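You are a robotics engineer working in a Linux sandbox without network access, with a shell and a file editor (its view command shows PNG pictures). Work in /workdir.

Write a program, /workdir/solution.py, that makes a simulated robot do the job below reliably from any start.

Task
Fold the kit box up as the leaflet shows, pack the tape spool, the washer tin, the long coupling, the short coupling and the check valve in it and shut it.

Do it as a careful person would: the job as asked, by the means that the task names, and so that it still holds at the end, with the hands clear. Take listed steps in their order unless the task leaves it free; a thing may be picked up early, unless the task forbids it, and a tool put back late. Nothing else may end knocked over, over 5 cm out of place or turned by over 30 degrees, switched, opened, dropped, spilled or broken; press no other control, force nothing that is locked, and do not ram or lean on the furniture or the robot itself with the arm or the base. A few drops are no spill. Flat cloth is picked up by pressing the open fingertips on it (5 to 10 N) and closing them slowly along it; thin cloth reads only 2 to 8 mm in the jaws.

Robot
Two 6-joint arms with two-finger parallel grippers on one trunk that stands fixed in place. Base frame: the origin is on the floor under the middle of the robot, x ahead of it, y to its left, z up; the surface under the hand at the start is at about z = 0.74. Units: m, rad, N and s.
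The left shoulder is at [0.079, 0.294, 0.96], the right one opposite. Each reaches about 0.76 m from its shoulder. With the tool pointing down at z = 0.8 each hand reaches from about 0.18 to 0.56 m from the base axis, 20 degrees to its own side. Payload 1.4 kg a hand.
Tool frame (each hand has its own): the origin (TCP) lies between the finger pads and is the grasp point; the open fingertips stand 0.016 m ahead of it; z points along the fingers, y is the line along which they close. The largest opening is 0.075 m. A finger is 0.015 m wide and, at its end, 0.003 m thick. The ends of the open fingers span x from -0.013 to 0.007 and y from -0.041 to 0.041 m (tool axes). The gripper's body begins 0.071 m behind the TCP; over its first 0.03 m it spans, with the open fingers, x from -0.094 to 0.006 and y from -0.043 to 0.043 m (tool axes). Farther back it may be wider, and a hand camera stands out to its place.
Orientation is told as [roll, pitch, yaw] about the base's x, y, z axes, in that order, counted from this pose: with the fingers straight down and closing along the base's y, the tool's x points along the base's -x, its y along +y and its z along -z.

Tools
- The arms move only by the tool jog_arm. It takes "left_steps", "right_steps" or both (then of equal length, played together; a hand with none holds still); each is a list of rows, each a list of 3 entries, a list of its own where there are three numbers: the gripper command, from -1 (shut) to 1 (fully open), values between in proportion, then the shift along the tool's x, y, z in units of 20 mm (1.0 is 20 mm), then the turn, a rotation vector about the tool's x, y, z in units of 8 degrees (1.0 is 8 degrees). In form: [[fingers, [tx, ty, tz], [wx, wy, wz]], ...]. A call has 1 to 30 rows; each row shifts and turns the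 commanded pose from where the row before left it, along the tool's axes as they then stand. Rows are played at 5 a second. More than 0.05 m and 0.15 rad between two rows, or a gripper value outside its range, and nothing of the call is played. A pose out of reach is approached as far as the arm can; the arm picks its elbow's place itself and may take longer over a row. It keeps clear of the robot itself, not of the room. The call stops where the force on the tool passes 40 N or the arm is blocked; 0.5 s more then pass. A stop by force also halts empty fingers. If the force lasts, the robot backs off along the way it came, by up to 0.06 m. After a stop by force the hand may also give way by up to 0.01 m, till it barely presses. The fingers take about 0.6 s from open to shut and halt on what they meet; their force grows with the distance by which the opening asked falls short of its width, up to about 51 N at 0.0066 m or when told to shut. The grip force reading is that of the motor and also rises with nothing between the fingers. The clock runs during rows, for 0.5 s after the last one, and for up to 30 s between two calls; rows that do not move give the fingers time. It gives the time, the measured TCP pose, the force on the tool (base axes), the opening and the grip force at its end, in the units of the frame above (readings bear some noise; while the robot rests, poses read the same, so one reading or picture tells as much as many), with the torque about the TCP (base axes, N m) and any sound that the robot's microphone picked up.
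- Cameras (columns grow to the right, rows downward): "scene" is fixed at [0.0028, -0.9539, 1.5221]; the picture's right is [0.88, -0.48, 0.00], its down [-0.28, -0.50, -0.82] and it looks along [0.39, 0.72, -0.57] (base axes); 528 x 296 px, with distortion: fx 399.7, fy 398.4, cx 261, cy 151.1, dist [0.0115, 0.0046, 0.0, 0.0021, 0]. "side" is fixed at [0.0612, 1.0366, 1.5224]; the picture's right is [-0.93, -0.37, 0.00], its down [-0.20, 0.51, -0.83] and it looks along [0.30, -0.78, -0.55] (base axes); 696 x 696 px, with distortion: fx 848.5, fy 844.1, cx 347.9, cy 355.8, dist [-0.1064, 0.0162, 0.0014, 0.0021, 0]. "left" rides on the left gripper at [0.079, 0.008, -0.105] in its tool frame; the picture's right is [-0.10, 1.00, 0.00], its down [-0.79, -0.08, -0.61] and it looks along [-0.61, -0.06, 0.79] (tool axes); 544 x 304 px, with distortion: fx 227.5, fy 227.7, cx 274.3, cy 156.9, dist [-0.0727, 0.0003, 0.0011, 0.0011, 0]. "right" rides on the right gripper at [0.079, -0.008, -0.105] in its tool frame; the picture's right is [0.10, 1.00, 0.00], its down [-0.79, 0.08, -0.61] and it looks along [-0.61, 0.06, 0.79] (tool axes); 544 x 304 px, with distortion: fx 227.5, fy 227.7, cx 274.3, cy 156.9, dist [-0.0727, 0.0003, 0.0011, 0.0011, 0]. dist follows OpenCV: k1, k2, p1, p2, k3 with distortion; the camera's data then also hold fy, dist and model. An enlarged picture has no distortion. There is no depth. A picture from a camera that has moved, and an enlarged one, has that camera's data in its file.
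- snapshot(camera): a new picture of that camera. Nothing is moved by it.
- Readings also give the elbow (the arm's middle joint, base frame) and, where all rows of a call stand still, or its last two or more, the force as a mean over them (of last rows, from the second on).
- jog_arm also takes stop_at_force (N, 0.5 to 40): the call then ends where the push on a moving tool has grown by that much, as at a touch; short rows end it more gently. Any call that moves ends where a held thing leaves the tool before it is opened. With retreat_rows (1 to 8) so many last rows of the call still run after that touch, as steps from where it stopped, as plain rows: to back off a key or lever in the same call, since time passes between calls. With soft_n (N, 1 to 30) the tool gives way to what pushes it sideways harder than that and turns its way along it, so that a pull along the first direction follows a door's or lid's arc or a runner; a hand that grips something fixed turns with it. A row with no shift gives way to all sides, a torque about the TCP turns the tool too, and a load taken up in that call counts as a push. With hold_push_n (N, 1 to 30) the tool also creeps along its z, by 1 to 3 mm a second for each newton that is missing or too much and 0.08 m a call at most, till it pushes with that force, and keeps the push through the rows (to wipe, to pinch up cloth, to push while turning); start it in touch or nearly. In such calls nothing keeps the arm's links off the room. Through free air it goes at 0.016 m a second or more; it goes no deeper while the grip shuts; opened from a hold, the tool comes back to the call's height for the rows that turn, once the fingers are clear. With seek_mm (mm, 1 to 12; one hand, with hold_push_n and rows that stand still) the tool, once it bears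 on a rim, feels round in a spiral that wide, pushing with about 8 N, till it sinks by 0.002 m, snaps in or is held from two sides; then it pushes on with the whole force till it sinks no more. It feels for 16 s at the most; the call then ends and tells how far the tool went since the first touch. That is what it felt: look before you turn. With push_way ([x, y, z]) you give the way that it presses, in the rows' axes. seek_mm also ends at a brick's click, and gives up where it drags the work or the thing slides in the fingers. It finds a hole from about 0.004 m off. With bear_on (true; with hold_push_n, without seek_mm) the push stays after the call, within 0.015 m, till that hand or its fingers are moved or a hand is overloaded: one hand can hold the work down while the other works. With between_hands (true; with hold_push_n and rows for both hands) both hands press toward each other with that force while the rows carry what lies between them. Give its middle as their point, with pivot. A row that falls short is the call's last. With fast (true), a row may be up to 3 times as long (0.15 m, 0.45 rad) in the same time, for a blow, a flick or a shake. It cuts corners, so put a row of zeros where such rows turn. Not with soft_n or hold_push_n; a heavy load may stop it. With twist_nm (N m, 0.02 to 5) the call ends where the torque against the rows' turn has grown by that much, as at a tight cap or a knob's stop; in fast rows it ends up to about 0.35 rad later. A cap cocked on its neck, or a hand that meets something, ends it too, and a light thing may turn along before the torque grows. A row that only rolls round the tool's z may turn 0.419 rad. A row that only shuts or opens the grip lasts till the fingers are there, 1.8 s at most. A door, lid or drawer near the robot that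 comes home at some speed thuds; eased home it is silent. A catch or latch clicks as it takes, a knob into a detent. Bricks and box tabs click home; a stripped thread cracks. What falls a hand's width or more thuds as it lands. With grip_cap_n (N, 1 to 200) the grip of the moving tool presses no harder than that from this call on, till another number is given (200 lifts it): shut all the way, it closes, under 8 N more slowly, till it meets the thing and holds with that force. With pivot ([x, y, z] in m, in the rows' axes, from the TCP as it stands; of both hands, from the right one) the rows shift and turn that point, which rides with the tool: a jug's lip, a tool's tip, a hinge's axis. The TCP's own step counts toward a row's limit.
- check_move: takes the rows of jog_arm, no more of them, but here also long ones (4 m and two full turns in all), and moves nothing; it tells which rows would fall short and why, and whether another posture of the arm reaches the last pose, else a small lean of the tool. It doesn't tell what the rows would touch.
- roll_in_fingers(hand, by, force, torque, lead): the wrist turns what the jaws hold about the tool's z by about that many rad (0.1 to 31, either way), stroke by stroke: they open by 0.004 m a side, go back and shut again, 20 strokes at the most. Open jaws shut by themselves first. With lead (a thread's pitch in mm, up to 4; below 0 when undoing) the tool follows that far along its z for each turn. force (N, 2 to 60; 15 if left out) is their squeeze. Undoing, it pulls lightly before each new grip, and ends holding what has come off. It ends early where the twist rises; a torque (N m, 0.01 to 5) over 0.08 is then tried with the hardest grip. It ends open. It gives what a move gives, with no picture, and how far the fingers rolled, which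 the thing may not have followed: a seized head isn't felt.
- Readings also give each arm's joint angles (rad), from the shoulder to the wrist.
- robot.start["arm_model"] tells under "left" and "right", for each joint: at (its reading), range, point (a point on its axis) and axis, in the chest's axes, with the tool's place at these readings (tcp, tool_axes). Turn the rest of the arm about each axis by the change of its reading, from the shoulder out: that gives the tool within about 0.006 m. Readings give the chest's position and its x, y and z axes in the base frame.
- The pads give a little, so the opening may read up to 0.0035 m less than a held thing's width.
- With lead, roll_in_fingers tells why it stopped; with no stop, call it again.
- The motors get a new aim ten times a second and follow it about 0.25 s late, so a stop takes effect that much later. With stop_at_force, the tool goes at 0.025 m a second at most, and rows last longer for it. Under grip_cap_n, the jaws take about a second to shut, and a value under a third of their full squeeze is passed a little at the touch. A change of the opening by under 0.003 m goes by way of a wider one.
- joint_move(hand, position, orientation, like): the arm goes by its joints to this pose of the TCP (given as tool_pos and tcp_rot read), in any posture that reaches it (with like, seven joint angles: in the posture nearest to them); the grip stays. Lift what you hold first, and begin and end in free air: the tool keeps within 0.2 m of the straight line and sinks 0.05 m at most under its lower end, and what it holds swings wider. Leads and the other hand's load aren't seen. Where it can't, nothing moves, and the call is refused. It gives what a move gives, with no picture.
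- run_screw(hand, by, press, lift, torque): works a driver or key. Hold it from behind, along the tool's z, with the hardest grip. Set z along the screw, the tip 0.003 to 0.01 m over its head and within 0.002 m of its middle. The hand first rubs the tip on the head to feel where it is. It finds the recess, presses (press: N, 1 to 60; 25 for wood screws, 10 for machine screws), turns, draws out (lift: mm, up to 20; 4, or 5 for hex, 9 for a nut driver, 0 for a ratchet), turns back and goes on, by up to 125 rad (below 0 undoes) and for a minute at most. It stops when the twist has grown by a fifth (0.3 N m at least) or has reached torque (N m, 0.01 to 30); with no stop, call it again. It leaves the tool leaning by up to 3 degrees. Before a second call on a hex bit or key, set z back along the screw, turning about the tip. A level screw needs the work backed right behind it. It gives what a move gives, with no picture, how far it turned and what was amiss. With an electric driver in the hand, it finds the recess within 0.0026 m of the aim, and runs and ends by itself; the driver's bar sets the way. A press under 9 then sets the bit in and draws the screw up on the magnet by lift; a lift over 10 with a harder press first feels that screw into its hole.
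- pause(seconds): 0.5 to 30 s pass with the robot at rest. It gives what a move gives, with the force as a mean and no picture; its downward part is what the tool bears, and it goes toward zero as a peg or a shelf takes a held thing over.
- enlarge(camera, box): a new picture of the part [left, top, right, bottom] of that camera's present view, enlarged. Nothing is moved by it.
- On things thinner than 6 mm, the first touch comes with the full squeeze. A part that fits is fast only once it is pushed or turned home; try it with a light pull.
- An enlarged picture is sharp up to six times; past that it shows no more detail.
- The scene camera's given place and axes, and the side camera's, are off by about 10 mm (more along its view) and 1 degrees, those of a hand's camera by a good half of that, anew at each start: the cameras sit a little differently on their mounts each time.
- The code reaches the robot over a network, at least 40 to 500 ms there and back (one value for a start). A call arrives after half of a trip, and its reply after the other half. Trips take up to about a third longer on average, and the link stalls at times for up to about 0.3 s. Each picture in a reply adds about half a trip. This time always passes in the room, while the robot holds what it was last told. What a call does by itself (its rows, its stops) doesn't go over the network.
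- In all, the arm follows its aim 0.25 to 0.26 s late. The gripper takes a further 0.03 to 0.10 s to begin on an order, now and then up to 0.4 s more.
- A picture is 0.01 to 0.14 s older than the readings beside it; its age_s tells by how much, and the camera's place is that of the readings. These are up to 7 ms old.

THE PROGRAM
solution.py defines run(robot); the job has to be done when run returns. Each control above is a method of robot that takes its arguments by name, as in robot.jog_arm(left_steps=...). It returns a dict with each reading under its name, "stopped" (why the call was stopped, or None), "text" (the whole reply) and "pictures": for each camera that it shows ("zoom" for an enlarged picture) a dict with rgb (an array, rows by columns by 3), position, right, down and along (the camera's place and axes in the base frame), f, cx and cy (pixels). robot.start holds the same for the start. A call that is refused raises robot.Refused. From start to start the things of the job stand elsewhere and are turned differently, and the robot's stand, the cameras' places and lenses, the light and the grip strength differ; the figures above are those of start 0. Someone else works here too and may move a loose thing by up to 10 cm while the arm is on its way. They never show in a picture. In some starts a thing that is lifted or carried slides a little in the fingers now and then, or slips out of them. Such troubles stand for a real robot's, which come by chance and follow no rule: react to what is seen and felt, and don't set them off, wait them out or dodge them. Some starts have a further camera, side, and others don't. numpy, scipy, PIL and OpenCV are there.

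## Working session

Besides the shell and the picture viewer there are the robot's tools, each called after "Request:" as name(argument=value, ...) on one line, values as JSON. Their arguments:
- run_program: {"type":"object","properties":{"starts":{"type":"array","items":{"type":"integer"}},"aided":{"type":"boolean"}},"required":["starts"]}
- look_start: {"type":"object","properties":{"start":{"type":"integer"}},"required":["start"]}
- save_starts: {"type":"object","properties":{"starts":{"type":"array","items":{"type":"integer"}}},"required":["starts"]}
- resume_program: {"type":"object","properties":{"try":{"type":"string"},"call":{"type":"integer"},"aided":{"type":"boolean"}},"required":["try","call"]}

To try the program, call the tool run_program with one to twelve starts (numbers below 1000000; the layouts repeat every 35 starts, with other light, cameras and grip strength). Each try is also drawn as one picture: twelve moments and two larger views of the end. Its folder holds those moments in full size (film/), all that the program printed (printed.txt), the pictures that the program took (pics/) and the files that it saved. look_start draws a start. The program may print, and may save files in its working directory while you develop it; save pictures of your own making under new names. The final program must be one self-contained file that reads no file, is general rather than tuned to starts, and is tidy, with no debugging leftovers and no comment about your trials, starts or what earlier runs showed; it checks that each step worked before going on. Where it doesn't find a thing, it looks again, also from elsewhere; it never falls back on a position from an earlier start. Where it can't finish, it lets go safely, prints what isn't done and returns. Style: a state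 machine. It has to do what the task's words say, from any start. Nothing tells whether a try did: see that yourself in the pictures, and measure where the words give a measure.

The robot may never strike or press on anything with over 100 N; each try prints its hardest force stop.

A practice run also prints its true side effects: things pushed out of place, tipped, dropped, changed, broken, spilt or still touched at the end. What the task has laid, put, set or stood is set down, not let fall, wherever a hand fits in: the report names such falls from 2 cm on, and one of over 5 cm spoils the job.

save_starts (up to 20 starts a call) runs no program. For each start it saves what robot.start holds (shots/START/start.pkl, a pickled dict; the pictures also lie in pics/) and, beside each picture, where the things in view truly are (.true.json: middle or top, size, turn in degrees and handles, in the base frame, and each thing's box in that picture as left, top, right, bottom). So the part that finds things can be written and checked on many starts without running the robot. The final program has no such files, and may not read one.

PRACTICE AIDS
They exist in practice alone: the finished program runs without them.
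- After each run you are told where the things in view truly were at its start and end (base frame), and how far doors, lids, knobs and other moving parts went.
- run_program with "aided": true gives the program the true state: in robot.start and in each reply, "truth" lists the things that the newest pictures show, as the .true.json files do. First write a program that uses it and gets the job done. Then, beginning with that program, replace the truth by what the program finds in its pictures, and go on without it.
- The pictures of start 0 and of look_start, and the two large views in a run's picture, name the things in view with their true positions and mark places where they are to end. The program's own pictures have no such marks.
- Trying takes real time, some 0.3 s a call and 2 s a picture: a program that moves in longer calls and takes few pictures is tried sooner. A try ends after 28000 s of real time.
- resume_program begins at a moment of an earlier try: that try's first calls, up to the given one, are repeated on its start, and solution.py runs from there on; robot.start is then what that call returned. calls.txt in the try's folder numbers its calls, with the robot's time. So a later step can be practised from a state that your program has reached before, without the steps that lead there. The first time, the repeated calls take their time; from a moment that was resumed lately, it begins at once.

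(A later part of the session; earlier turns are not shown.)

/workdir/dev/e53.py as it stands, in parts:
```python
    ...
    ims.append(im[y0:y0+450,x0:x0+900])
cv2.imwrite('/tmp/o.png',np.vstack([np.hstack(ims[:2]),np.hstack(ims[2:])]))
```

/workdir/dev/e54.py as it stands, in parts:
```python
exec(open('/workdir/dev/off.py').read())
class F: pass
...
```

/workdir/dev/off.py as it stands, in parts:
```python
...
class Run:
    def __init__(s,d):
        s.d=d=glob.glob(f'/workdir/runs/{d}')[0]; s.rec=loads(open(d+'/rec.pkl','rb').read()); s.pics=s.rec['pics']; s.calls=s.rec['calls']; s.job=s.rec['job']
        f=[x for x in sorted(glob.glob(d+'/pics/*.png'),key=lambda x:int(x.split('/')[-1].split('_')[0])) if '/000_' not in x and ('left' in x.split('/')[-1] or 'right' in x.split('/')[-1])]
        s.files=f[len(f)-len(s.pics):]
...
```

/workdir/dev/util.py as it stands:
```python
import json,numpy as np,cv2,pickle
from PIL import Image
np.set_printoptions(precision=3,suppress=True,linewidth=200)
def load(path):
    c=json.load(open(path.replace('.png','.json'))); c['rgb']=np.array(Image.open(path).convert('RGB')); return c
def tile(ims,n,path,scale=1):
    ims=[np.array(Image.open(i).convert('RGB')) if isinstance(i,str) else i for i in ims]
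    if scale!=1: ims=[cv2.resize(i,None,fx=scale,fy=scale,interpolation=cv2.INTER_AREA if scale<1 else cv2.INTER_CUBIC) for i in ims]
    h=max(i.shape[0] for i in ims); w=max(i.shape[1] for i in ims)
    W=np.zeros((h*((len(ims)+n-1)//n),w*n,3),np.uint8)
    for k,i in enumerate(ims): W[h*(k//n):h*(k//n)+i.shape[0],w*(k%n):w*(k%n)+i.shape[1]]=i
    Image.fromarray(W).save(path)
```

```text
truly, at the start (base frame, m): kit box middle [0.486, -0.128, 0.741], turned 6.0 degrees; tape spool middle [0.432, 0.244, 0.748], turned 88.0 degrees; kit box inside top [0.486, -0.126, 0.743], turned 6.0 degrees; washer tin middle [0.752, 0.217, 0.75], turned -67.0 degrees; long coupling middle [0.338, -0.443, 0.761], turned 40.0 degrees; short coupling middle [0.314, -0.197, 0.754], turned -21.0 degrees; check valve middle [0.407, -0.378, 0.752], turned -154.0 degrees; kit box left front ear middle [0.38, -0.241, 0.741], turned to -0.0 degrees (shut 90.0, open 0.0); kit box left side middle [0.37, -0.139, 0.741], turned to 0.0 degrees (shut 90.0, open 0.0); kit box front wall middle [0.496, -0.229, 0.741], turned to -0.0 degrees (shut 90.0, open 0.0); kit box wall top middle [0.499, -0.258, 0.741], turned to -0.0 degrees (shut 90.0, open 0.0); kit box inner wall middle [0.502, -0.286, 0.741], turned to -0.0 degrees (shut 90.0, open 0.0); kit box left lid wing middle [0.361, 0.064, 0.741], turned to 0.0 degrees (shut 90.0, open 0.0); kit box left back ear middle [0.36, -0.038, 0.741], turned to 0.0 degrees (shut 90.0, open 0.0); kit box lid middle [0.467, 0.071, 0.741], turned to 0.0 degrees (shut 90.0, open 0.0); kit box back wall middle [0.476, -0.026, 0.741], turned to -0.0 degrees (shut 90.0, open 0.0)
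truly, at the end (base frame, m): kit box middle [0.385, -0.049, 0.741], turned 0.0 degrees; tape spool middle [0.339, -0.072, 0.751], turned 156.0 degrees; kit box inside top [0.385, -0.047, 0.743], turned 0.0 degrees; washer tin middle [0.424, -0.074, 0.753], turned -121.0 degrees; long coupling middle [0.38, -0.022, 0.764], turned 90.0 degrees; short coupling middle [0.436, -0.017, 0.757], turned 47.0 degrees; check valve middle [0.335, -0.013, 0.755], turned -35.0 degrees; kit box wall top middle [0.384, -0.123, 0.793], turned to 84.4 degrees (shut 90.0, open 0.0); kit box left front ear middle [0.322, -0.122, 0.767], turned to 89.6 degrees (shut 90.0, open 0.0); kit box front wall middle [0.384, -0.126, 0.767], turned to 89.5 degrees (shut 90.0, open 0.0); kit box inner wall middle [0.384, -0.119, 0.768], turned to 95.8 degrees (shut 90.0, open 0.0); kit box lid flap middle [0.384, -0.115, 0.765], turned to 83.8 degrees (shut 90.0, open 0.0); kit box right front ear middle [0.447, -0.123, 0.767], turned to 89.6 degrees (shut 90.0, open 0.0); kit box lid middle [0.385, -0.042, 0.789], turned to 94.7 degrees (shut 90.0, open 0.0); kit box left side middle [0.293, -0.049, 0.767], turned to 90.2 degrees (shut 90.0, open 0.0); kit box left lid wing middle [0.298, -0.044, 0.77], turned to 92.2 degrees (shut 90.0, open 0.0)
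truly, parts that move: kit box left front ear turns from 90 (shut) to 0 (open) degrees: -0 at the start, -78.9 to 150.6 on the way, 89.6 at the end; kit box left side turns from 90 (shut) to 0 (open) degrees: 0 at the start, 0 to 161.6 on the way, 90.2 at the end; kit box front wall turns from 90 (shut) to 0 (open) degrees: -0 at the start, -0.1 to 90.8 on the way, 89.5 at the end; kit box wall top turns from 90 (shut) to 0 (open) degrees: -0 at the start, -0 to 97.6 on the way, 84.4 at the end; kit box inner wall turns from 90 (shut) to 0 (open) degrees: -0 at the start, -0 to 113.6 on the way, 95.8 at the end; kit box left lid wing turns from 90 (shut) to 0 (open) degrees: 0 at the start, 0 to 172 on the way, 92.2 at the end; kit box left back ear turns from 90 (shut) to 0 (open) degrees: 0 at the start, -78.9 to 167.6 on the way, 89.5 at the end; kit box lid turns from 90 (shut) to 0 (open) degrees: 0 at the start, -0.9 to 95 on the way, 94.7 at the end
While creasing the back wall: a move fell short.
The box is folded, packed and shut.

start 151: the program ran to its end; ended at 1502 s after 640 calls; force stops 0; side effects: none; picture: runs/090_start151/film.png
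truly, at the start (base frame, m): kit box middle [0.432, -0.079, 0.741], turned 6.0 degrees; tape spool middle [0.336, 0.315, 0.748], turned 141.0 degrees; kit box inside top [0.432, -0.077, 0.743], turned 6.0 degrees; washer tin middle [0.581, 0.331, 0.75], turned -47.0 degrees; long coupling middle [0.584, -0.366, 0.761], turned 178.0 degrees; short coupling middle [0.447, -0.289, 0.754], turned 5.0 degrees; check valve middle [0.349, -0.328, 0.752], turned -58.0 degrees; kit box left back ear middle [0.305, 0.01, 0.741], turned to 0.0 degrees (shut 90.0, open 0.0); kit box left lid wing middle [0.304, 0.111, 0.741], turned to 0.0 degrees (shut 90.0, open 0.0); kit box left front ear middle [0.327, -0.193, 0.741], turned to -0.0 degrees (shut 90.0, open 0.0); kit box left side middle [0.315, -0.092, 0.741], turned to 0.0 degrees (shut 90.0, open 0.0); kit box lid middle [0.411, 0.119, 0.741], turned to 0.0 degrees (shut 90.0, open 0.0); kit box back wall middle [0.421, 0.023, 0.741], turned to -0.0 degrees (shut 90.0, open 0.0); kit box wall top middle [0.446, -0.209, 0.741], turned to -0.0 degrees (shut 90.0, open 0.0); kit box inner wall middle [0.449, -0.238, 0.741], turned to -0.0 degrees (shut 90.0, open 0.0); kit box front wall middle [0.443, -0.181, 0.741], turned to -0.0 degrees (shut 90.0, open 0.0)
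truly, at the end (base frame, m): kit box middle [0.391, -0.041, 0.741], turned 0.0 degrees; tape spool middle [0.347, -0.067, 0.751], turned -167.0 degrees; kit box inside top [0.391, -0.039, 0.743], turned 0.0 degrees; washer tin middle [0.434, -0.066, 0.753], turned -115.0 degrees; long coupling middle [0.383, -0.011, 0.764], turned -152.0 degrees; short coupling middle [0.438, -0.01, 0.757], turned 85.0 degrees; kit box wall top middle [0.391, -0.114, 0.793], turned to 85.4 degrees (shut 90.0, open 0.0); kit box front wall middle [0.39, -0.117, 0.767], turned to 89.5 degrees (shut 90.0, open 0.0); kit box inner wall middle [0.391, -0.111, 0.768], turned to 94.7 degrees (shut 90.0, open 0.0); kit box lid flap middle [0.391, -0.106, 0.765], turned to 83.8 degrees (shut 90.0, open 0.0); kit box right front ear middle [0.453, -0.114, 0.767], turned to 89.6 degrees (shut 90.0, open 0.0); kit box left side middle [0.3, -0.04, 0.767], turned to 90.1 degrees (shut 90.0, open 0.0); kit box lid middle [0.391, -0.033, 0.789], turned to 94.8 degrees (shut 90.0, open 0.0); kit box left lid wing middle [0.305, -0.035, 0.77], turned to 91.7 degrees (shut 90.0, open 0.0); kit box left back ear middle [0.329, 0.033, 0.767], turned to 89.5 degrees (shut 90.0, open 0.0); kit box back wall middle [0.392, 0.037, 0.767], turned to 87.7 degrees (shut 90.0, open 0.0)
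truly, parts that move: kit box left back ear turns from 90 (shut) to 0 (open) degrees: 0 at the start, -78.9 to 166.5 on the way, 89.5 at the end; kit box left lid wing turns from 90 (shut) to 0 (open) degrees: 0 at the start, 0 to 172 on the way, 91.7 at the end; kit box left front ear turns from 90 (shut) to 0 (open) degrees: -0 at the start, -78.9 to 150.7 on the way, 89.6 at the end; kit box left side turns from 90 (shut) to 0 (open) degrees: 0 at the start, 0 to 161.6 on the way, 90.1 at the end; kit box lid turns from 90 (shut) to 0 (open) degrees: 0 at the start, -0.8 to 95 on the way, 94.8 at the end; kit box back wall turns from 90 (shut) to 0 (open) degrees: -0 at the start, -1.5 to 90.5 on the way, 87.7 at the end; kit box wall top turns from 90 (shut) to 0 (open) degrees: -0 at the start, -0 to 98 on the way, 85.4 at the end; kit box inner wall turns from 90 (shut) to 0 (open) degrees: -0 at the start, -0 to 110.8 on the way, 94.7 at the end
The box is folded, packed and shut.

start 152: the program ran to its end; ended at 1508 s after 627 calls; force stops 0; side effects: none; picture: runs/090_start152/film.png
truly, at the start (base frame, m): kit box middle [0.459, 0.033, 0.741], turned 13.0 degrees; tape spool middle [0.543, 0.418, 0.748], turned 172.0 degrees; kit box inside top [0.459, 0.035, 0.743], turned 13.0 degrees; washer tin middle [0.455, 0.453, 0.75], turned 177.0 degrees; long coupling middle [0.276, -0.206, 0.761], turned -1.0 degrees; short coupling middle [0.357, -0.239, 0.754], turned -69.0 degrees; check valve middle [0.298, -0.272, 0.752], turned -108.0 degrees; kit box lid middle [0.414, 0.227, 0.741], turned to 0.0 degrees (shut 90.0, open 0.0); kit box left front ear middle [0.369, -0.093, 0.741], turned to -0.0 degrees (shut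 90.0, open 0.0); kit box left lid wing middle [0.309, 0.206, 0.741], turned to 0.0 degrees (shut 90.0, open 0.0); kit box lid flap middle [0.393, 0.317, 0.741], turned to 0.0 degrees (shut 90.0, open 0.0); kit box back wall middle [0.436, 0.133, 0.741], turned to -0.0 degrees (shut 90.0, open 0.0); kit box left side middle [0.345, 0.007, 0.741], turned to 0.0 degrees (shut 90.0, open 0.0); kit box left back ear middle [0.322, 0.106, 0.741], turned to 0.0 degrees (shut 90.0, open 0.0); kit box right lid wing middle [0.517, 0.255, 0.741], turned to 0.0 degrees (shut 90.0, open 0.0); kit box front wall middle [0.483, -0.066, 0.741], turned to -0.0 degrees (shut 90.0, open 0.0)
truly, at the end (base frame, m): kit box middle [0.387, -0.042, 0.741], turned 0.0 degrees; tape spool middle [0.346, -0.065, 0.751], turned -161.0 degrees; washer tin middle [0.429, -0.067, 0.753], turned 95.0 degrees; long coupling middle [0.384, -0.014, 0.764], turned -49.0 degrees; short coupling middle [0.435, -0.011, 0.757], turned -15.0 degrees; check valve middle [0.339, -0.006, 0.755], turned -6.0 degrees; kit box wall top middle [0.386, -0.115, 0.793], turned to 84.4 degrees (shut 90.0, open 0.0); kit box front wall middle [0.386, -0.119, 0.767], turned to 89.5 degrees (shut 90.0, open 0.0); kit box inner wall middle [0.386, -0.112, 0.768], turned to 95.4 degrees (shut 90.0, open 0.0); kit box lid flap middle [0.386, -0.107, 0.765], turned to 84.3 degrees (shut 90.0, open 0.0); kit box right front ear middle [0.448, -0.116, 0.767], turned to 89.6 degrees (shut 90.0, open 0.0); kit box lid middle [0.387, -0.035, 0.789], turned to 94.7 degrees (shut 90.0, open 0.0); kit box left side middle [0.295, -0.041, 0.767], turned to 90.4 degrees (shut 90.0, open 0.0); kit box left lid wing middle [0.3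, -0.037, 0.77], turned to 91.7 degrees (shut 90.0, open 0.0); kit box left back ear middle [0.324, 0.032, 0.767], turned to 89.5 degrees (shut 90.0, open 0.0); kit box back wall middle [0.387, 0.036, 0.767], turned to 87.7 degrees (shut 90.0, open 0.0)
truly, parts that move: kit box lid turns from 90 (shut) to 0 (open) degrees: 0 at the start, -0.5 to 95 on the way, 94.7 at the end; kit box left front ear turns from 90 (shut) to 0 (open) degrees: -0 at the start, -78.8 to 150.1 on the way, 89.6 at the end; kit box left lid wing turns from 90 (shut) to 0 (open) degrees: 0 at the start, 0 to 172 on the way, 91.7 at the end; kit box lid flap turns from 90 (shut) to 0 (open) degrees: 0 at the start, 0 to 114.6 on the way, 84.3 at the end; kit box back wall turns from 90 (shut) to 0 (open) degrees: -0 at the start, -1.5 to 90.5 on the way, 87.7 at the end; kit box left side turns from 90 (shut) to 0 (open) degrees: 0 at the start, 0 to 161.7 on the way, 90.4 at the end; kit box left back ear turns from 90 (shut) to 0 (open) degrees: 0 at the start, -78.8 to 167.4 on the way, 89.5 at the end; kit box right lid wing turns from 90 (shut) to 0 (open) degrees: 0 at the start, 0 to 172 on the way, 92.3 at the end
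The box is folded, packed and shut.
```

```bash
cd /workdir; ls runs/090_start144/pics | tail -24; tail -5 runs/090_start144/calls.txt | cut -c1-200; cat /tmp/dry_all.txt | cut -c1-170 | grep -v "^The box\|sim s\|^views" | tr '\n' ';' | sed 's/;=====/\n/g'
```

```text
555_left.json
555_left.png
570_left.json
570_left.png
588_right.json
588_right.png
603_right.json
603_right.png
618_right.json
618_right.png
634_left.json
634_left.png
637_left.json
637_left.png
638_right.json
638_right.png
679_left.json
679_left.png
680_right.json
680_right.png
687_left.json
687_left.png
688_right.json
688_right.png
626 1482.4 s jog_arm
627 1482.6 s snapshot
628 1482.8 s snapshot
629 1486.9 s jog_arm
630 1489.9 s jog_arm
===== 0:200
 1:200;   CLEAR go_home>travel part 18 long coupling
 2:200;   CREASE_SIDES drag>travel far -650 ;   CREASE_SIDES bring>drag far -650 
 3:200;   CREASE_SIDES drag>travel far -622 ;   CREASE_SIDES bring>drag far -622 
 4:200;   CLEAR take_station>travel part 18 long coupling
 5:200
 6:200;   CREASE_SIDES drag>travel far -620 ;   CREASE_SIDES bring>drag far -620 
 7:200
 8:200
 9:200
 10:200;pulled washer tin [680.6 225.6]
 11:200
 12:200
 13:200;   CLEAR go_home>travel part 18 long coupling
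 14:200;   CLEAR take_station>travel part 18 long coupling;   CREASE_SIDES drag>travel far -590 ;   CREASE_SIDES bring>drag far -590 
 15:200
 16:200;   CLEAR go_home>travel part 18 long coupling
 17:200
 18:200
 19:200;   CREASE_SIDES drag>travel far -633 ;   CREASE_SIDES bring>drag far -633 
 20:200
 21:200;   CREASE_SIDES drag>travel far -597 ;   CREASE_SIDES bring>drag far -597 
 22:200
 23:200;   CLEAR go_home>travel part 18 long coupling;   CLEAR transfer>pick trunk 136 ;   CLEAR on_clear>transfer trunk 136 
 24:200;   CREASE_SIDES drag>travel far -658 ;   CREASE_SIDES bring>drag far -658 
 25:200
 26:200
 27:200;   CLEAR transfer>pick trunk 149 ;   CLEAR on_clear>transfer trunk 149 
 28:200
 29:200;   CLEAR transfer>pick trunk 143 ;   CLEAR on_clear>transfer trunk 143 
 30:200
 31:200
 32:200
 33:200;   CLEAR take_station>travel part 18 long coupling;
```

```bash
cd /workdir; grep -c "^The box is folded" /tmp/dry_all.txt; cat > dev/chk.py <<'E'
import sys,glob; sys.path.insert(0,'/workdir/dev')
from util import *
ims=[]
for p in sys.argv[1:]:
    for d in sorted(glob.glob('/workdir/runs/'+p)):
        f=sorted(glob.glob(d+'/pics/*.png'),key=lambda f:int(f.split('/')[-1].split('_')[0]))[-7]
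        im=np.array(Image.open(f).convert('RGB')); cv2.putText(im,d.split('/')[-1]+' '+f.split('/')[-1],(5,20),0,.6,(255,0,0),2); ims.append(im)
while len(ims)%3: ims.append(0*ims[0])
tile(ims,3,'/tmp/o.png',1)
E
python dev/chk.py 090_start144 090_start149 090_start151 088_start55 088_start58 090_start69
```

```text
34
```

View /tmp/o.png

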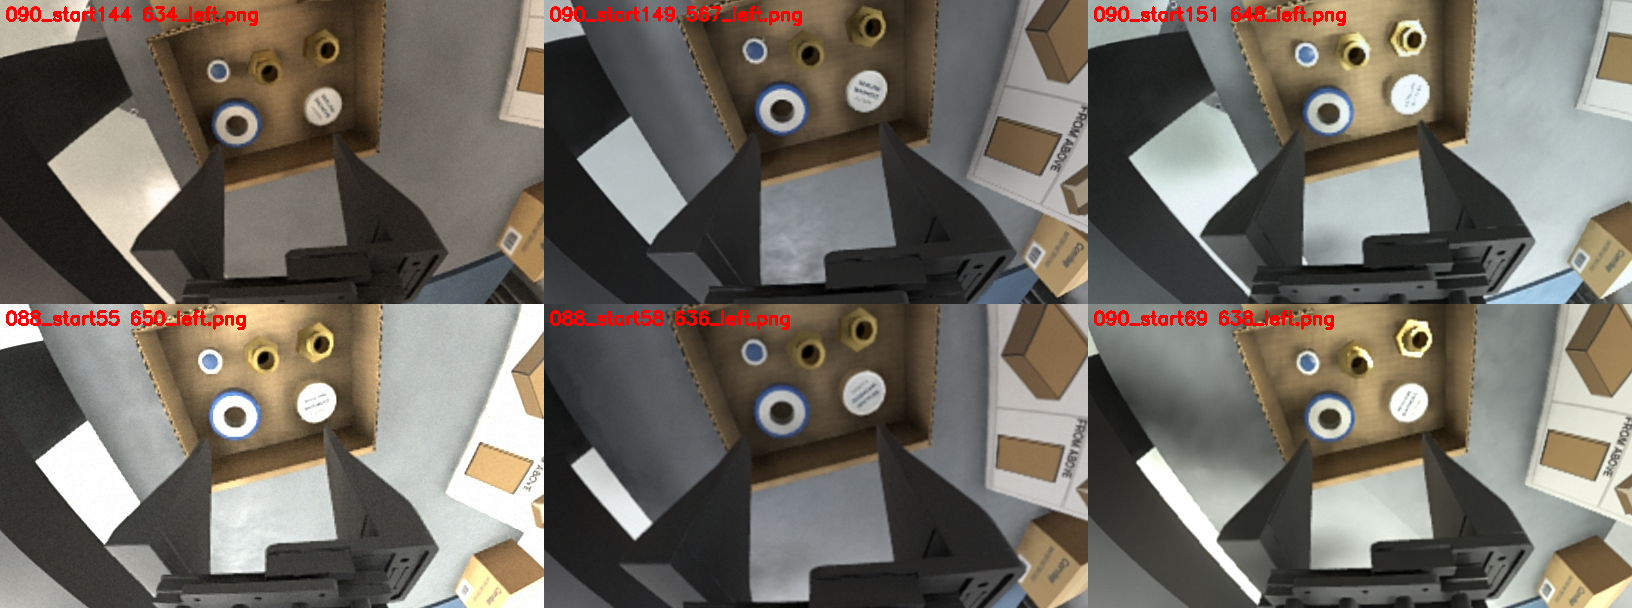

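```bash
cd /workdir; python - <<'E'
import sys,glob; sys.path.insert(0,'/workdir/dev')
from util import *
ims=[]
for d in sorted(glob.glob('/workdir/runs/090_*')):
    im=np.array(Image.open(sorted(glob.glob(d+'/film/*.png'))[-1]).convert('RGB')); im=cv2.resize(im,(512,288),interpolation=cv2.INTER_AREA); cv2.putText(im,d.split('start')[-1],(5,20),0,.6,(255,0,0),2); ims.append(im)
tile(ims,3,'/tmp/o.png',1)
E
grep -n "#" solution.py | cut -c1-170; grep -n "log(\|note_fit\|DEV\|truth\|open(\|trace" solution.py
```

```text
27:# ---------------------------------------------------------------- geometry
99:# ---------------------------------------------------------------- the hand
173:# ---------------------------------------------------------------- the arms
176:STIFFNESS = np.array([80.0, 80, 80, 10, 10, 10])                # N m per rad
177:FRICTION_LAG = np.array([6, 6.5, 6.5, 21, 18, 16]) / 1000       # rad
178:LOADED_LAG = np.array([0, 2.1, 2.3, 3, 3, 0]) / 1000            # rad per N m borne
179:DROOP = np.array([0, -0.42, 0, -3, 0, 0]) / 1000                # rad per N m of weight
180:FLEX = np.array([0, 0.5, 1, 6, 9, 0]) / 1000                    # the same, unseen by the motors
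181:BACKLASH = np.array([2, 1.5, 0.5, 1.5, 3, 2]) / 1000            # rad
200:        self.offsets = np.zeros(6)          # true minus read joint angles
201:        self.footing = np.eye(4)            # true place of the whole arm
202:        self.heading = np.zeros(6)          # the way that each joint last turned
203:        self.longest_lead = np.array([0.116, 0.35])     # of the command over the tool, m and rad
204:        self.adrift = False                 # after a stop, the command is known only roughly
207:        self.mount = self.stated_mount      # of the camera on the hand
208:        self.tint = None                    # of that camera, learnt from its first picture
342:        self.obstacles = obstacles          # gives points on all that stands on the table
451:            reversing = miss * arm.heading < 0      # these would overshoot, so they start gently
494:# ---------------------------------------------------------------- the box
497:WALL = 51.0             # height of the walls
498:FLAP = 43.0             # width of the lid's wings and flap
602:# ---------------------------------------------------------------- seeing
635:        self.glare = glaring.any(axis=2) & (self.warmth < 30)       # card and table look alike there
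844:        # The world's axes are tied to the readings straight ahead of each shoulder.
873:# ---------------------------------------------------------------- the parts
879:# How bright white looks on a part's side and on its end, relative to the ground.
896:        self.heading = None         # of its axis, if it lies on its side
897:        self.sure = False           # whether it was seen clearly
898:        self.misses = []            # (place, whether upright) of where it has since proved not to be
970:            if card[inner].sum() < 0.5 * valid[inner].sum():    # on the table: leave the card out
1075:# ---------------------------------------------------------------- looking about
1082:# Fingertip places and attitudes of the left hand; the right hand takes their mirror images.
1087:# Attitudes and distances from which the flat blank is viewed.
1100:        self.front = self.rear = None       # the arms on the front wall's and the lid's side
1102:        self.unsure = {}                    # the range of each hinge worked on since the last look
1103:        self.mishaps = []                   # other sets of angles that this work may have left
1104:        self.pinch_shifts = {}              # how much farther out each edge is to be pinched
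1229:# ---------------------------------------------------------------- folding
1433:        if tilt < 15:       # the finger began too far off to keep its bite, or else on top of the card
1469:        extra = 0       # the force that the joints' friction has been found to take
1490:            if reach > width + 8:       # the fingers have slipped over the edge
1567:            for tilt in (6, 12, 18, 24):    # tilting the grip drags the inner wall down
1666:        for share in np.arange(1, 12) / 5:      # the squeeze eases, since its friction holds the lid up
1683:# ---------------------------------------------------------------- moving the parts
1686:BACK_LEANS = -22, -29, -36      # these reach a part that is close to the trunk, but not into the box
1818:            for lift in (11, 5, 0):         # a part that has slid in the fingers touches down early
1896:# ---------------------------------------------------------------- the job
1898:# Presses, as (angle, force) on the way. The ears resist the side walls until they have bent.
1902:FLAP_PRESS = [(90, 4), (105, 4.5)]       # leaves the flap springy enough to hold the lid shut
1903:STARTED = 19                            # the angle from which a fingertip can raise a panel
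2064:            self.press_wall_top()       # a grip on the front wall loosens its tabs
629:        grey = pixels[np.abs(np.log(redness / self.tint)) < 0.24]
948:    return np.log(np.float32(rgb) + 15) @ np.float32([[0.35, 1], [0.35, 0], [0, -1]])
1067:        shades = np.log(picture.overhead(picture.rgb, xs, ys, 0) + 10) @ [[0, -2], [1, 4], [0, -2]]
```

View /tmp/o.png

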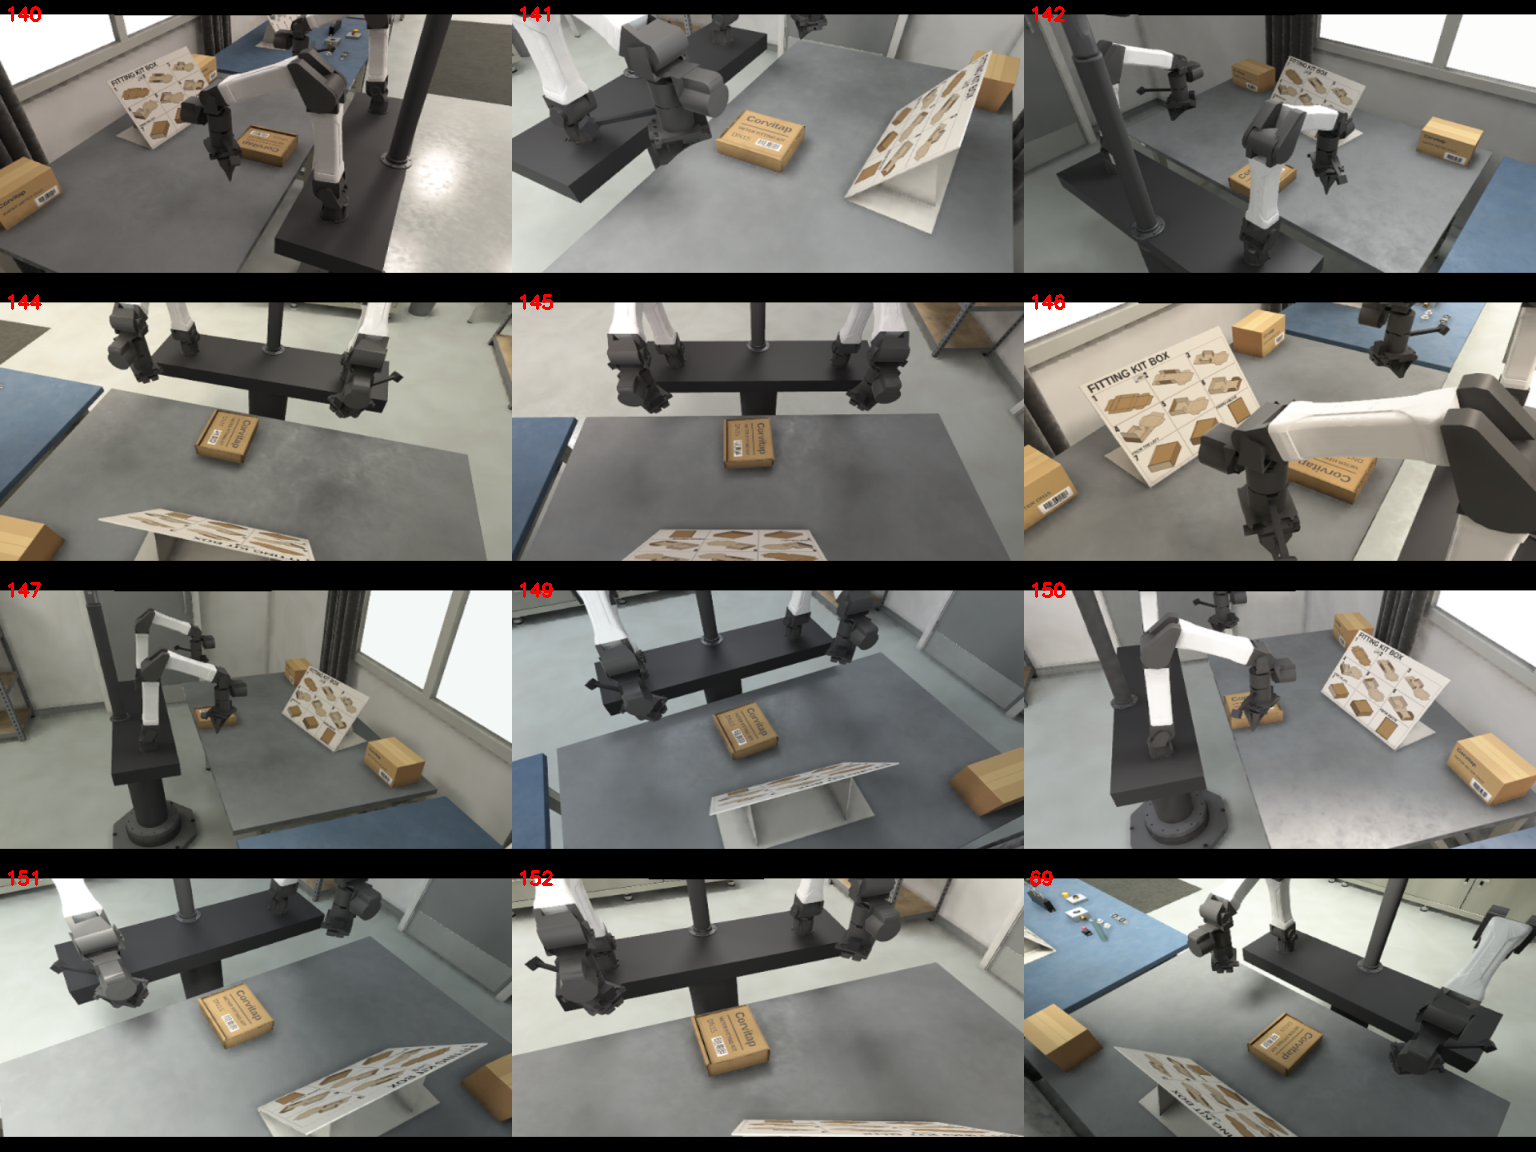

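Request:
run_program(starts=[153,154,155,156,157,158,159,161,165,171,178,183])

```text
start 153: the program ran to its end; ended at 1336 s after 570 calls; force stops 0; side effects: none; picture: runs/091_start153/film.png
truly, at the start (base frame, m): kit box middle [0.398, -0.116, 0.741], turned 0.0 degrees; tape spool middle [0.275, 0.282, 0.748], turned 92.0 degrees; kit box inside top [0.398, -0.114, 0.743], turned 0.0 degrees; washer tin middle [0.341, 0.249, 0.75], turned -176.0 degrees; long coupling middle [0.299, -0.309, 0.761], turned 121.0 degrees; short coupling middle [0.243, -0.447, 0.754], turned 141.0 degrees; check valve middle [0.304, -0.366, 0.752], turned -172.0 degrees; kit box left back ear middle [0.282, -0.013, 0.741], turned to 0.0 degrees (shut 90.0, open 0.0); kit box left lid wing middle [0.293, 0.087, 0.741], turned to 0.0 degrees (shut 90.0, open 0.0); kit box inner wall middle [0.397, -0.275, 0.741], turned to 0.0 degrees (shut 90.0, open 0.0); kit box wall top middle [0.397, -0.247, 0.741], turned to 0.0 degrees (shut 90.0, open 0.0); kit box lid middle [0.399, 0.084, 0.741], turned to 0.0 degrees (shut 90.0, open 0.0); kit box back wall middle [0.399, -0.013, 0.741], turned to -0.0 degrees (shut 90.0, open 0.0); kit box front wall middle [0.397, -0.218, 0.741], turned to 0.0 degrees (shut 90.0, open 0.0); kit box left front ear middle [0.28, -0.217, 0.741], turned to 0.0 degrees (shut 90.0, open 0.0); kit box left side middle [0.281, -0.115, 0.741], turned to -0.0 degrees (shut 90.0, open 0.0)
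truly, at the end (base frame, m): kit box middle [0.388, -0.045, 0.741], turned 0.0 degrees; tape spool middle [0.345, -0.064, 0.751], turned -155.0 degrees; kit box inside top [0.388, -0.043, 0.743], turned 0.0 degrees; washer tin middle [0.43, -0.068, 0.753], turned 132.0 degrees; long coupling middle [0.381, -0.014, 0.764], turned 145.0 degrees; short coupling middle [0.436, -0.008, 0.757], turned -74.0 degrees; check valve middle [0.337, -0.008, 0.755], turned -31.0 degrees; kit box wall top middle [0.388, -0.118, 0.793], turned to 84.9 degrees (shut 90.0, open 0.0); kit box left front ear middle [0.326, -0.118, 0.767], turned to 89.6 degrees (shut 90.0, open 0.0); kit box front wall middle [0.389, -0.121, 0.767], turned to 89.5 degrees (shut 90.0, open 0.0); kit box inner wall middle [0.388, -0.115, 0.768], turned to 94.8 degrees (shut 90.0, open 0.0); kit box lid flap middle [0.388, -0.11, 0.765], turned to 84.4 degrees (shut 90.0, open 0.0); kit box right front ear middle [0.451, -0.118, 0.767], turned to 89.6 degrees (shut 90.0, open 0.0); kit box left side middle [0.296, -0.045, 0.767], turned to 89.9 degrees (shut 90.0, open 0.0); kit box lid middle [0.388, -0.038, 0.789], turned to 94.8 degrees (shut 90.0, open 0.0); kit box left lid wing middle [0.302, -0.04, 0.77], turned to 91.6 degrees (shut 90.0, open 0.0)
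truly, parts that move: kit box left back ear turns from 90 (shut) to 0 (open) degrees: 0 at the start, -78.6 to 166.5 on the way, 89.5 at the end; kit box left lid wing turns from 90 (shut) to 0 (open) degrees: 0 at the start, 0 to 172 on the way, 91.6 at the end; kit box inner wall turns from 90 (shut) to 0 (open) degrees: 0 at the start, 0 to 109.8 on the way, 94.8 at the end; kit box wall top turns from 90 (shut) to 0 (open) degrees: 0 at the start, 0 to 97.6 on the way, 84.9 at the end; kit box lid turns from 90 (shut) to 0 (open) degrees: 0 at the start, -0.7 to 95 on the way, 94.8 at the end; kit box back wall turns from 90 (shut) to 0 (open) degrees: -0 at the start, -1.5 to 90.5 on the way, 87.7 at the end; kit box front wall turns from 90 (shut) to 0 (open) degrees: 0 at the start, -0.1 to 91.4 on the way, 89.5 at the end; kit box left front ear turns from 90 (shut) to 0 (open) degrees: 0 at the start, -78.7 to 150.2 on the way, 89.6 at the end
The box is folded, packed and shut.

start 154: the program ran to its end; ended at 1564 s after 604 calls; force stops 0; side effects: none; picture: runs/091_start154/film.png
truly, at the start (base frame, m): kit box middle [0.499, 0.012, 0.741], turned 171.0 degrees; tape spool middle [0.377, 0.48, 0.748], turned 11.0 degrees; kit box inside top [0.499, 0.01, 0.743], turned 171.0 degrees; washer tin middle [0.46, 0.284, 0.75], turned 174.0 degrees; long coupling middle [0.327, -0.09, 0.761], turned -102.0 degrees; short coupling middle [0.436, -0.371, 0.754], turned 120.0 degrees; check valve middle [0.542, -0.364, 0.752], turned -101.0 degrees; kit box right lid wing middle [0.362, -0.171, 0.741], turned to 0.0 degrees (shut 90.0, open 0.0); kit box right back ear middle [0.367, -0.07, 0.741], turned to 0.0 degrees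 (shut 90.0, open 0.0); kit box lid middle [0.467, -0.185, 0.741], turned to 0.0 degrees (shut 90.0, open 0.0); kit box lid flap middle [0.453, -0.276, 0.741], turned to 0.0 degrees (shut 90.0, open 0.0); kit box back wall middle [0.483, -0.089, 0.741], turned to -0.0 degrees (shut 90.0, open 0.0); kit box right front ear middle [0.4, 0.132, 0.741], turned to -0.0 degrees (shut 90.0, open 0.0); kit box right side middle [0.383, 0.03, 0.741], turned to 0.0 degrees (shut 90.0, open 0.0); kit box left lid wing middle [0.572, -0.205, 0.741], turned to 0.0 degrees (shut 90.0, open 0.0); kit box left back ear middle [0.598, -0.107, 0.741], turned to 0.0 degrees (shut 90.0, open 0.0)
truly, at the end (base frame, m): kit box middle [0.388, 0.044, 0.741], turned 179.0 degrees; tape spool middle [0.346, 0.063, 0.751], turned -59.0 degrees; kit box inside top [0.388, 0.042, 0.743], turned 179.0 degrees; washer tin middle [0.424, 0.066, 0.753], turned 42.0 degrees; long coupling middle [0.383, 0.011, 0.764], turned -168.0 degrees; kit box wall top middle [0.389, 0.118, 0.793], turned to 84.9 degrees (shut 90.0, open 0.0); kit box right front ear middle [0.327, 0.118, 0.767], turned to 89.6 degrees (shut 90.0, open 0.0); kit box front wall middle [0.389, 0.121, 0.767], turned to 89.5 degrees (shut 90.0, open 0.0); kit box inner wall middle [0.389, 0.114, 0.768], turned to 94.7 degrees (shut 90.0, open 0.0); kit box lid flap middle [0.389, 0.109, 0.766], turned to 84.6 degrees (shut 90.0, open 0.0); kit box left front ear middle [0.451, 0.117, 0.767], turned to 89.6 degrees (shut 90.0, open 0.0); kit box right side middle [0.297, 0.045, 0.767], turned to 90.1 degrees (shut 90.0, open 0.0); kit box lid middle [0.388, 0.037, 0.79], turned to 94.7 degrees (shut 90.0, open 0.0); kit box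 right lid wing middle [0.302, 0.04, 0.77], turned to 92.4 degrees (shut 90.0, open 0.0); kit box right back ear middle [0.325, -0.029, 0.767], turned to 89.5 degrees (shut 90.0, open 0.0); kit box back wall middle [0.387, -0.033, 0.767], turned to 87.7 degrees (shut 90.0, open 0.0)
truly, parts that move: kit box right lid wing turns from 90 (shut) to 0 (open) degrees: 0 at the start, 0 to 172 on the way, 92.4 at the end; kit box right back ear turns from 90 (shut) to 0 (open) degrees: 0 at the start, -78.8 to 167.4 on the way, 89.5 at the end; kit box lid turns from 90 (shut) to 0 (open) degrees: 0 at the start, -0.8 to 95 on the way, 94.7 at the end; kit box lid flap turns from 90 (shut) to 0 (open) degrees: 0 at the start, 0 to 116.8 on the way, 84.6 at the end; kit box back wall turns from 90 (shut) to 0 (open) degrees: -0 at the start, -1.4 to 90.5 on the way, 87.7 at the end; kit box right front ear turns from 90 (shut) to 0 (open) degrees: -0 at the start, -78.8 to 149.6 on the way, 89.6 at the end; kit box right side turns from 90 (shut) to 0 (open) degrees: 0 at the start, 0 to 161.3 on the way, 90.1 at the end; kit box left lid wing turns from 90 (shut) to 0 (open) degrees: 0 at the start, 0 to 172 on the way, 92.7 at the end
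The box is folded, packed and shut.

start 155: the program ran to its end; ended at 1574 s after 679 calls; force stops 0; side effects: none; picture: runs/091_start155/film.png
truly, at the start (base frame, m): kit box middle [0.453, 0.035, 0.741], turned 158.0 degrees; tape spool middle [0.483, 0.308, 0.748], turned -50.0 degrees; kit box inside top [0.452, 0.034, 0.743], turned 158.0 degrees; washer tin middle [0.647, 0.302, 0.75], turned 34.0 degrees; long coupling middle [0.414, -0.367, 0.761], turned 8.0 degrees; short coupling middle [0.632, -0.108, 0.754], turned -113.0 degrees; check valve middle [0.591, -0.285, 0.752], turned 119.0 degrees; kit box right side middle [0.344, 0.079, 0.741], turned to 0.0 degrees (shut 90.0, open 0.0); kit box right front ear middle [0.383, 0.174, 0.741], turned to -0.0 degrees (shut 90.0, open 0.0); kit box right lid wing middle [0.278, -0.112, 0.741], turned to 0.0 degrees (shut 90.0, open 0.0); kit box lid middle [0.378, -0.149, 0.741], turned to -0.0 degrees (shut 90.0, open 0.0); kit box right back ear middle [0.306, -0.015, 0.741], turned to 0.0 degrees (shut 90.0, open 0.0); kit box lid flap middle [0.343, -0.235, 0.741], turned to 0.0 degrees (shut 90.0, open 0.0); kit box back wall middle [0.414, -0.059, 0.741], turned to -0.0 degrees (shut 90.0, open 0.0); kit box front wall middle [0.491, 0.13, 0.741], turned to -0.0 degrees (shut 90.0, open 0.0); kit box wall top middle [0.502, 0.157, 0.741], turned to -0.0 degrees (shut 90.0, open 0.0)
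truly, at the end (base frame, m): kit box middle [0.389, 0.045, 0.741], turned -180.0 degrees; tape spool middle [0.347, 0.064, 0.751], turned -89.0 degrees; kit box inside top [0.389, 0.043, 0.743], turned -180.0 degrees; washer tin middle [0.428, 0.067, 0.753], turned -112.0 degrees; long coupling middle [0.384, 0.011, 0.764], turned 14.0 degrees; short coupling middle [0.432, 0.007, 0.757], turned -54.0 degrees; check valve middle [0.341, 0.005, 0.755], turned -148.0 degrees; kit box wall top middle [0.389, 0.118, 0.793], turned to 85.3 degrees (shut 90.0, open 0.0); kit box right front ear middle [0.327, 0.118, 0.767], turned to 89.6 degrees (shut 90.0, open 0.0); kit box front wall middle [0.389, 0.122, 0.767], turned to 89.5 degrees (shut 90.0, open 0.0); kit box inner wall middle [0.389, 0.115, 0.768], turned to 95.0 degrees (shut 90.0, open 0.0); kit box lid flap middle [0.389, 0.111, 0.766], turned to 84.0 degrees (shut 90.0, open 0.0); kit box left front ear middle [0.451, 0.119, 0.767], turned to 89.6 degrees (shut 90.0, open 0.0); kit box lid middle [0.389, 0.038, 0.79], turned to 94.5 degrees (shut 90.0, open 0.0); kit box right side middle [0.298, 0.044, 0.767], turned to 90.1 degrees (shut 90.0, open 0.0); kit box right lid wing middle [0.303, 0.04, 0.77], turned to 91.9 degrees (shut 90.0, open 0.0)
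truly, parts that move: kit box right side turns from 90 (shut) to 0 (open) degrees: 0 at the start, 0 to 161.2 on the way, 90.1 at the end; kit box right front ear turns from 90 (shut) to 0 (open) degrees: -0 at the start, -78.5 to 150.5 on the way, 89.6 at the end; kit box right lid wing turns from 90 (shut) to 0 (open) degrees: 0 at the start, 0 to 172 on the way, 91.9 at the end; kit box lid turns from 90 (shut) to 0 (open) degrees: -0 at the start, -0.8 to 95 on the way, 94.5 at the end; kit box right back ear turns from 90 (shut) to 0 (open) degrees: 0 at the start, -78.4 to 167 on the way, 89.5 at the end; kit box lid flap turns from 90 (shut) to 0 (open) degrees: 0 at the start, 0 to 117.6 on the way, 84 at the end; kit box back wall turns from 90 (shut) to 0 (open) degrees: -0 at the start, -1.4 to 90.5 on the way, 87.7 at the end; kit box front wall turns from 90 (shut) to 0 (open) degrees: -0 at the start, -0.1 to 91.3 on the way, 89.5 at the end
While clearing room to fold: the check valve isn't in the fingers.
The box is folded, packed and shut.

start 156: the program ran to its end; ended at 1487 s after 637 calls; force stops 0; side effects: none; picture: runs/091_start156/film.png
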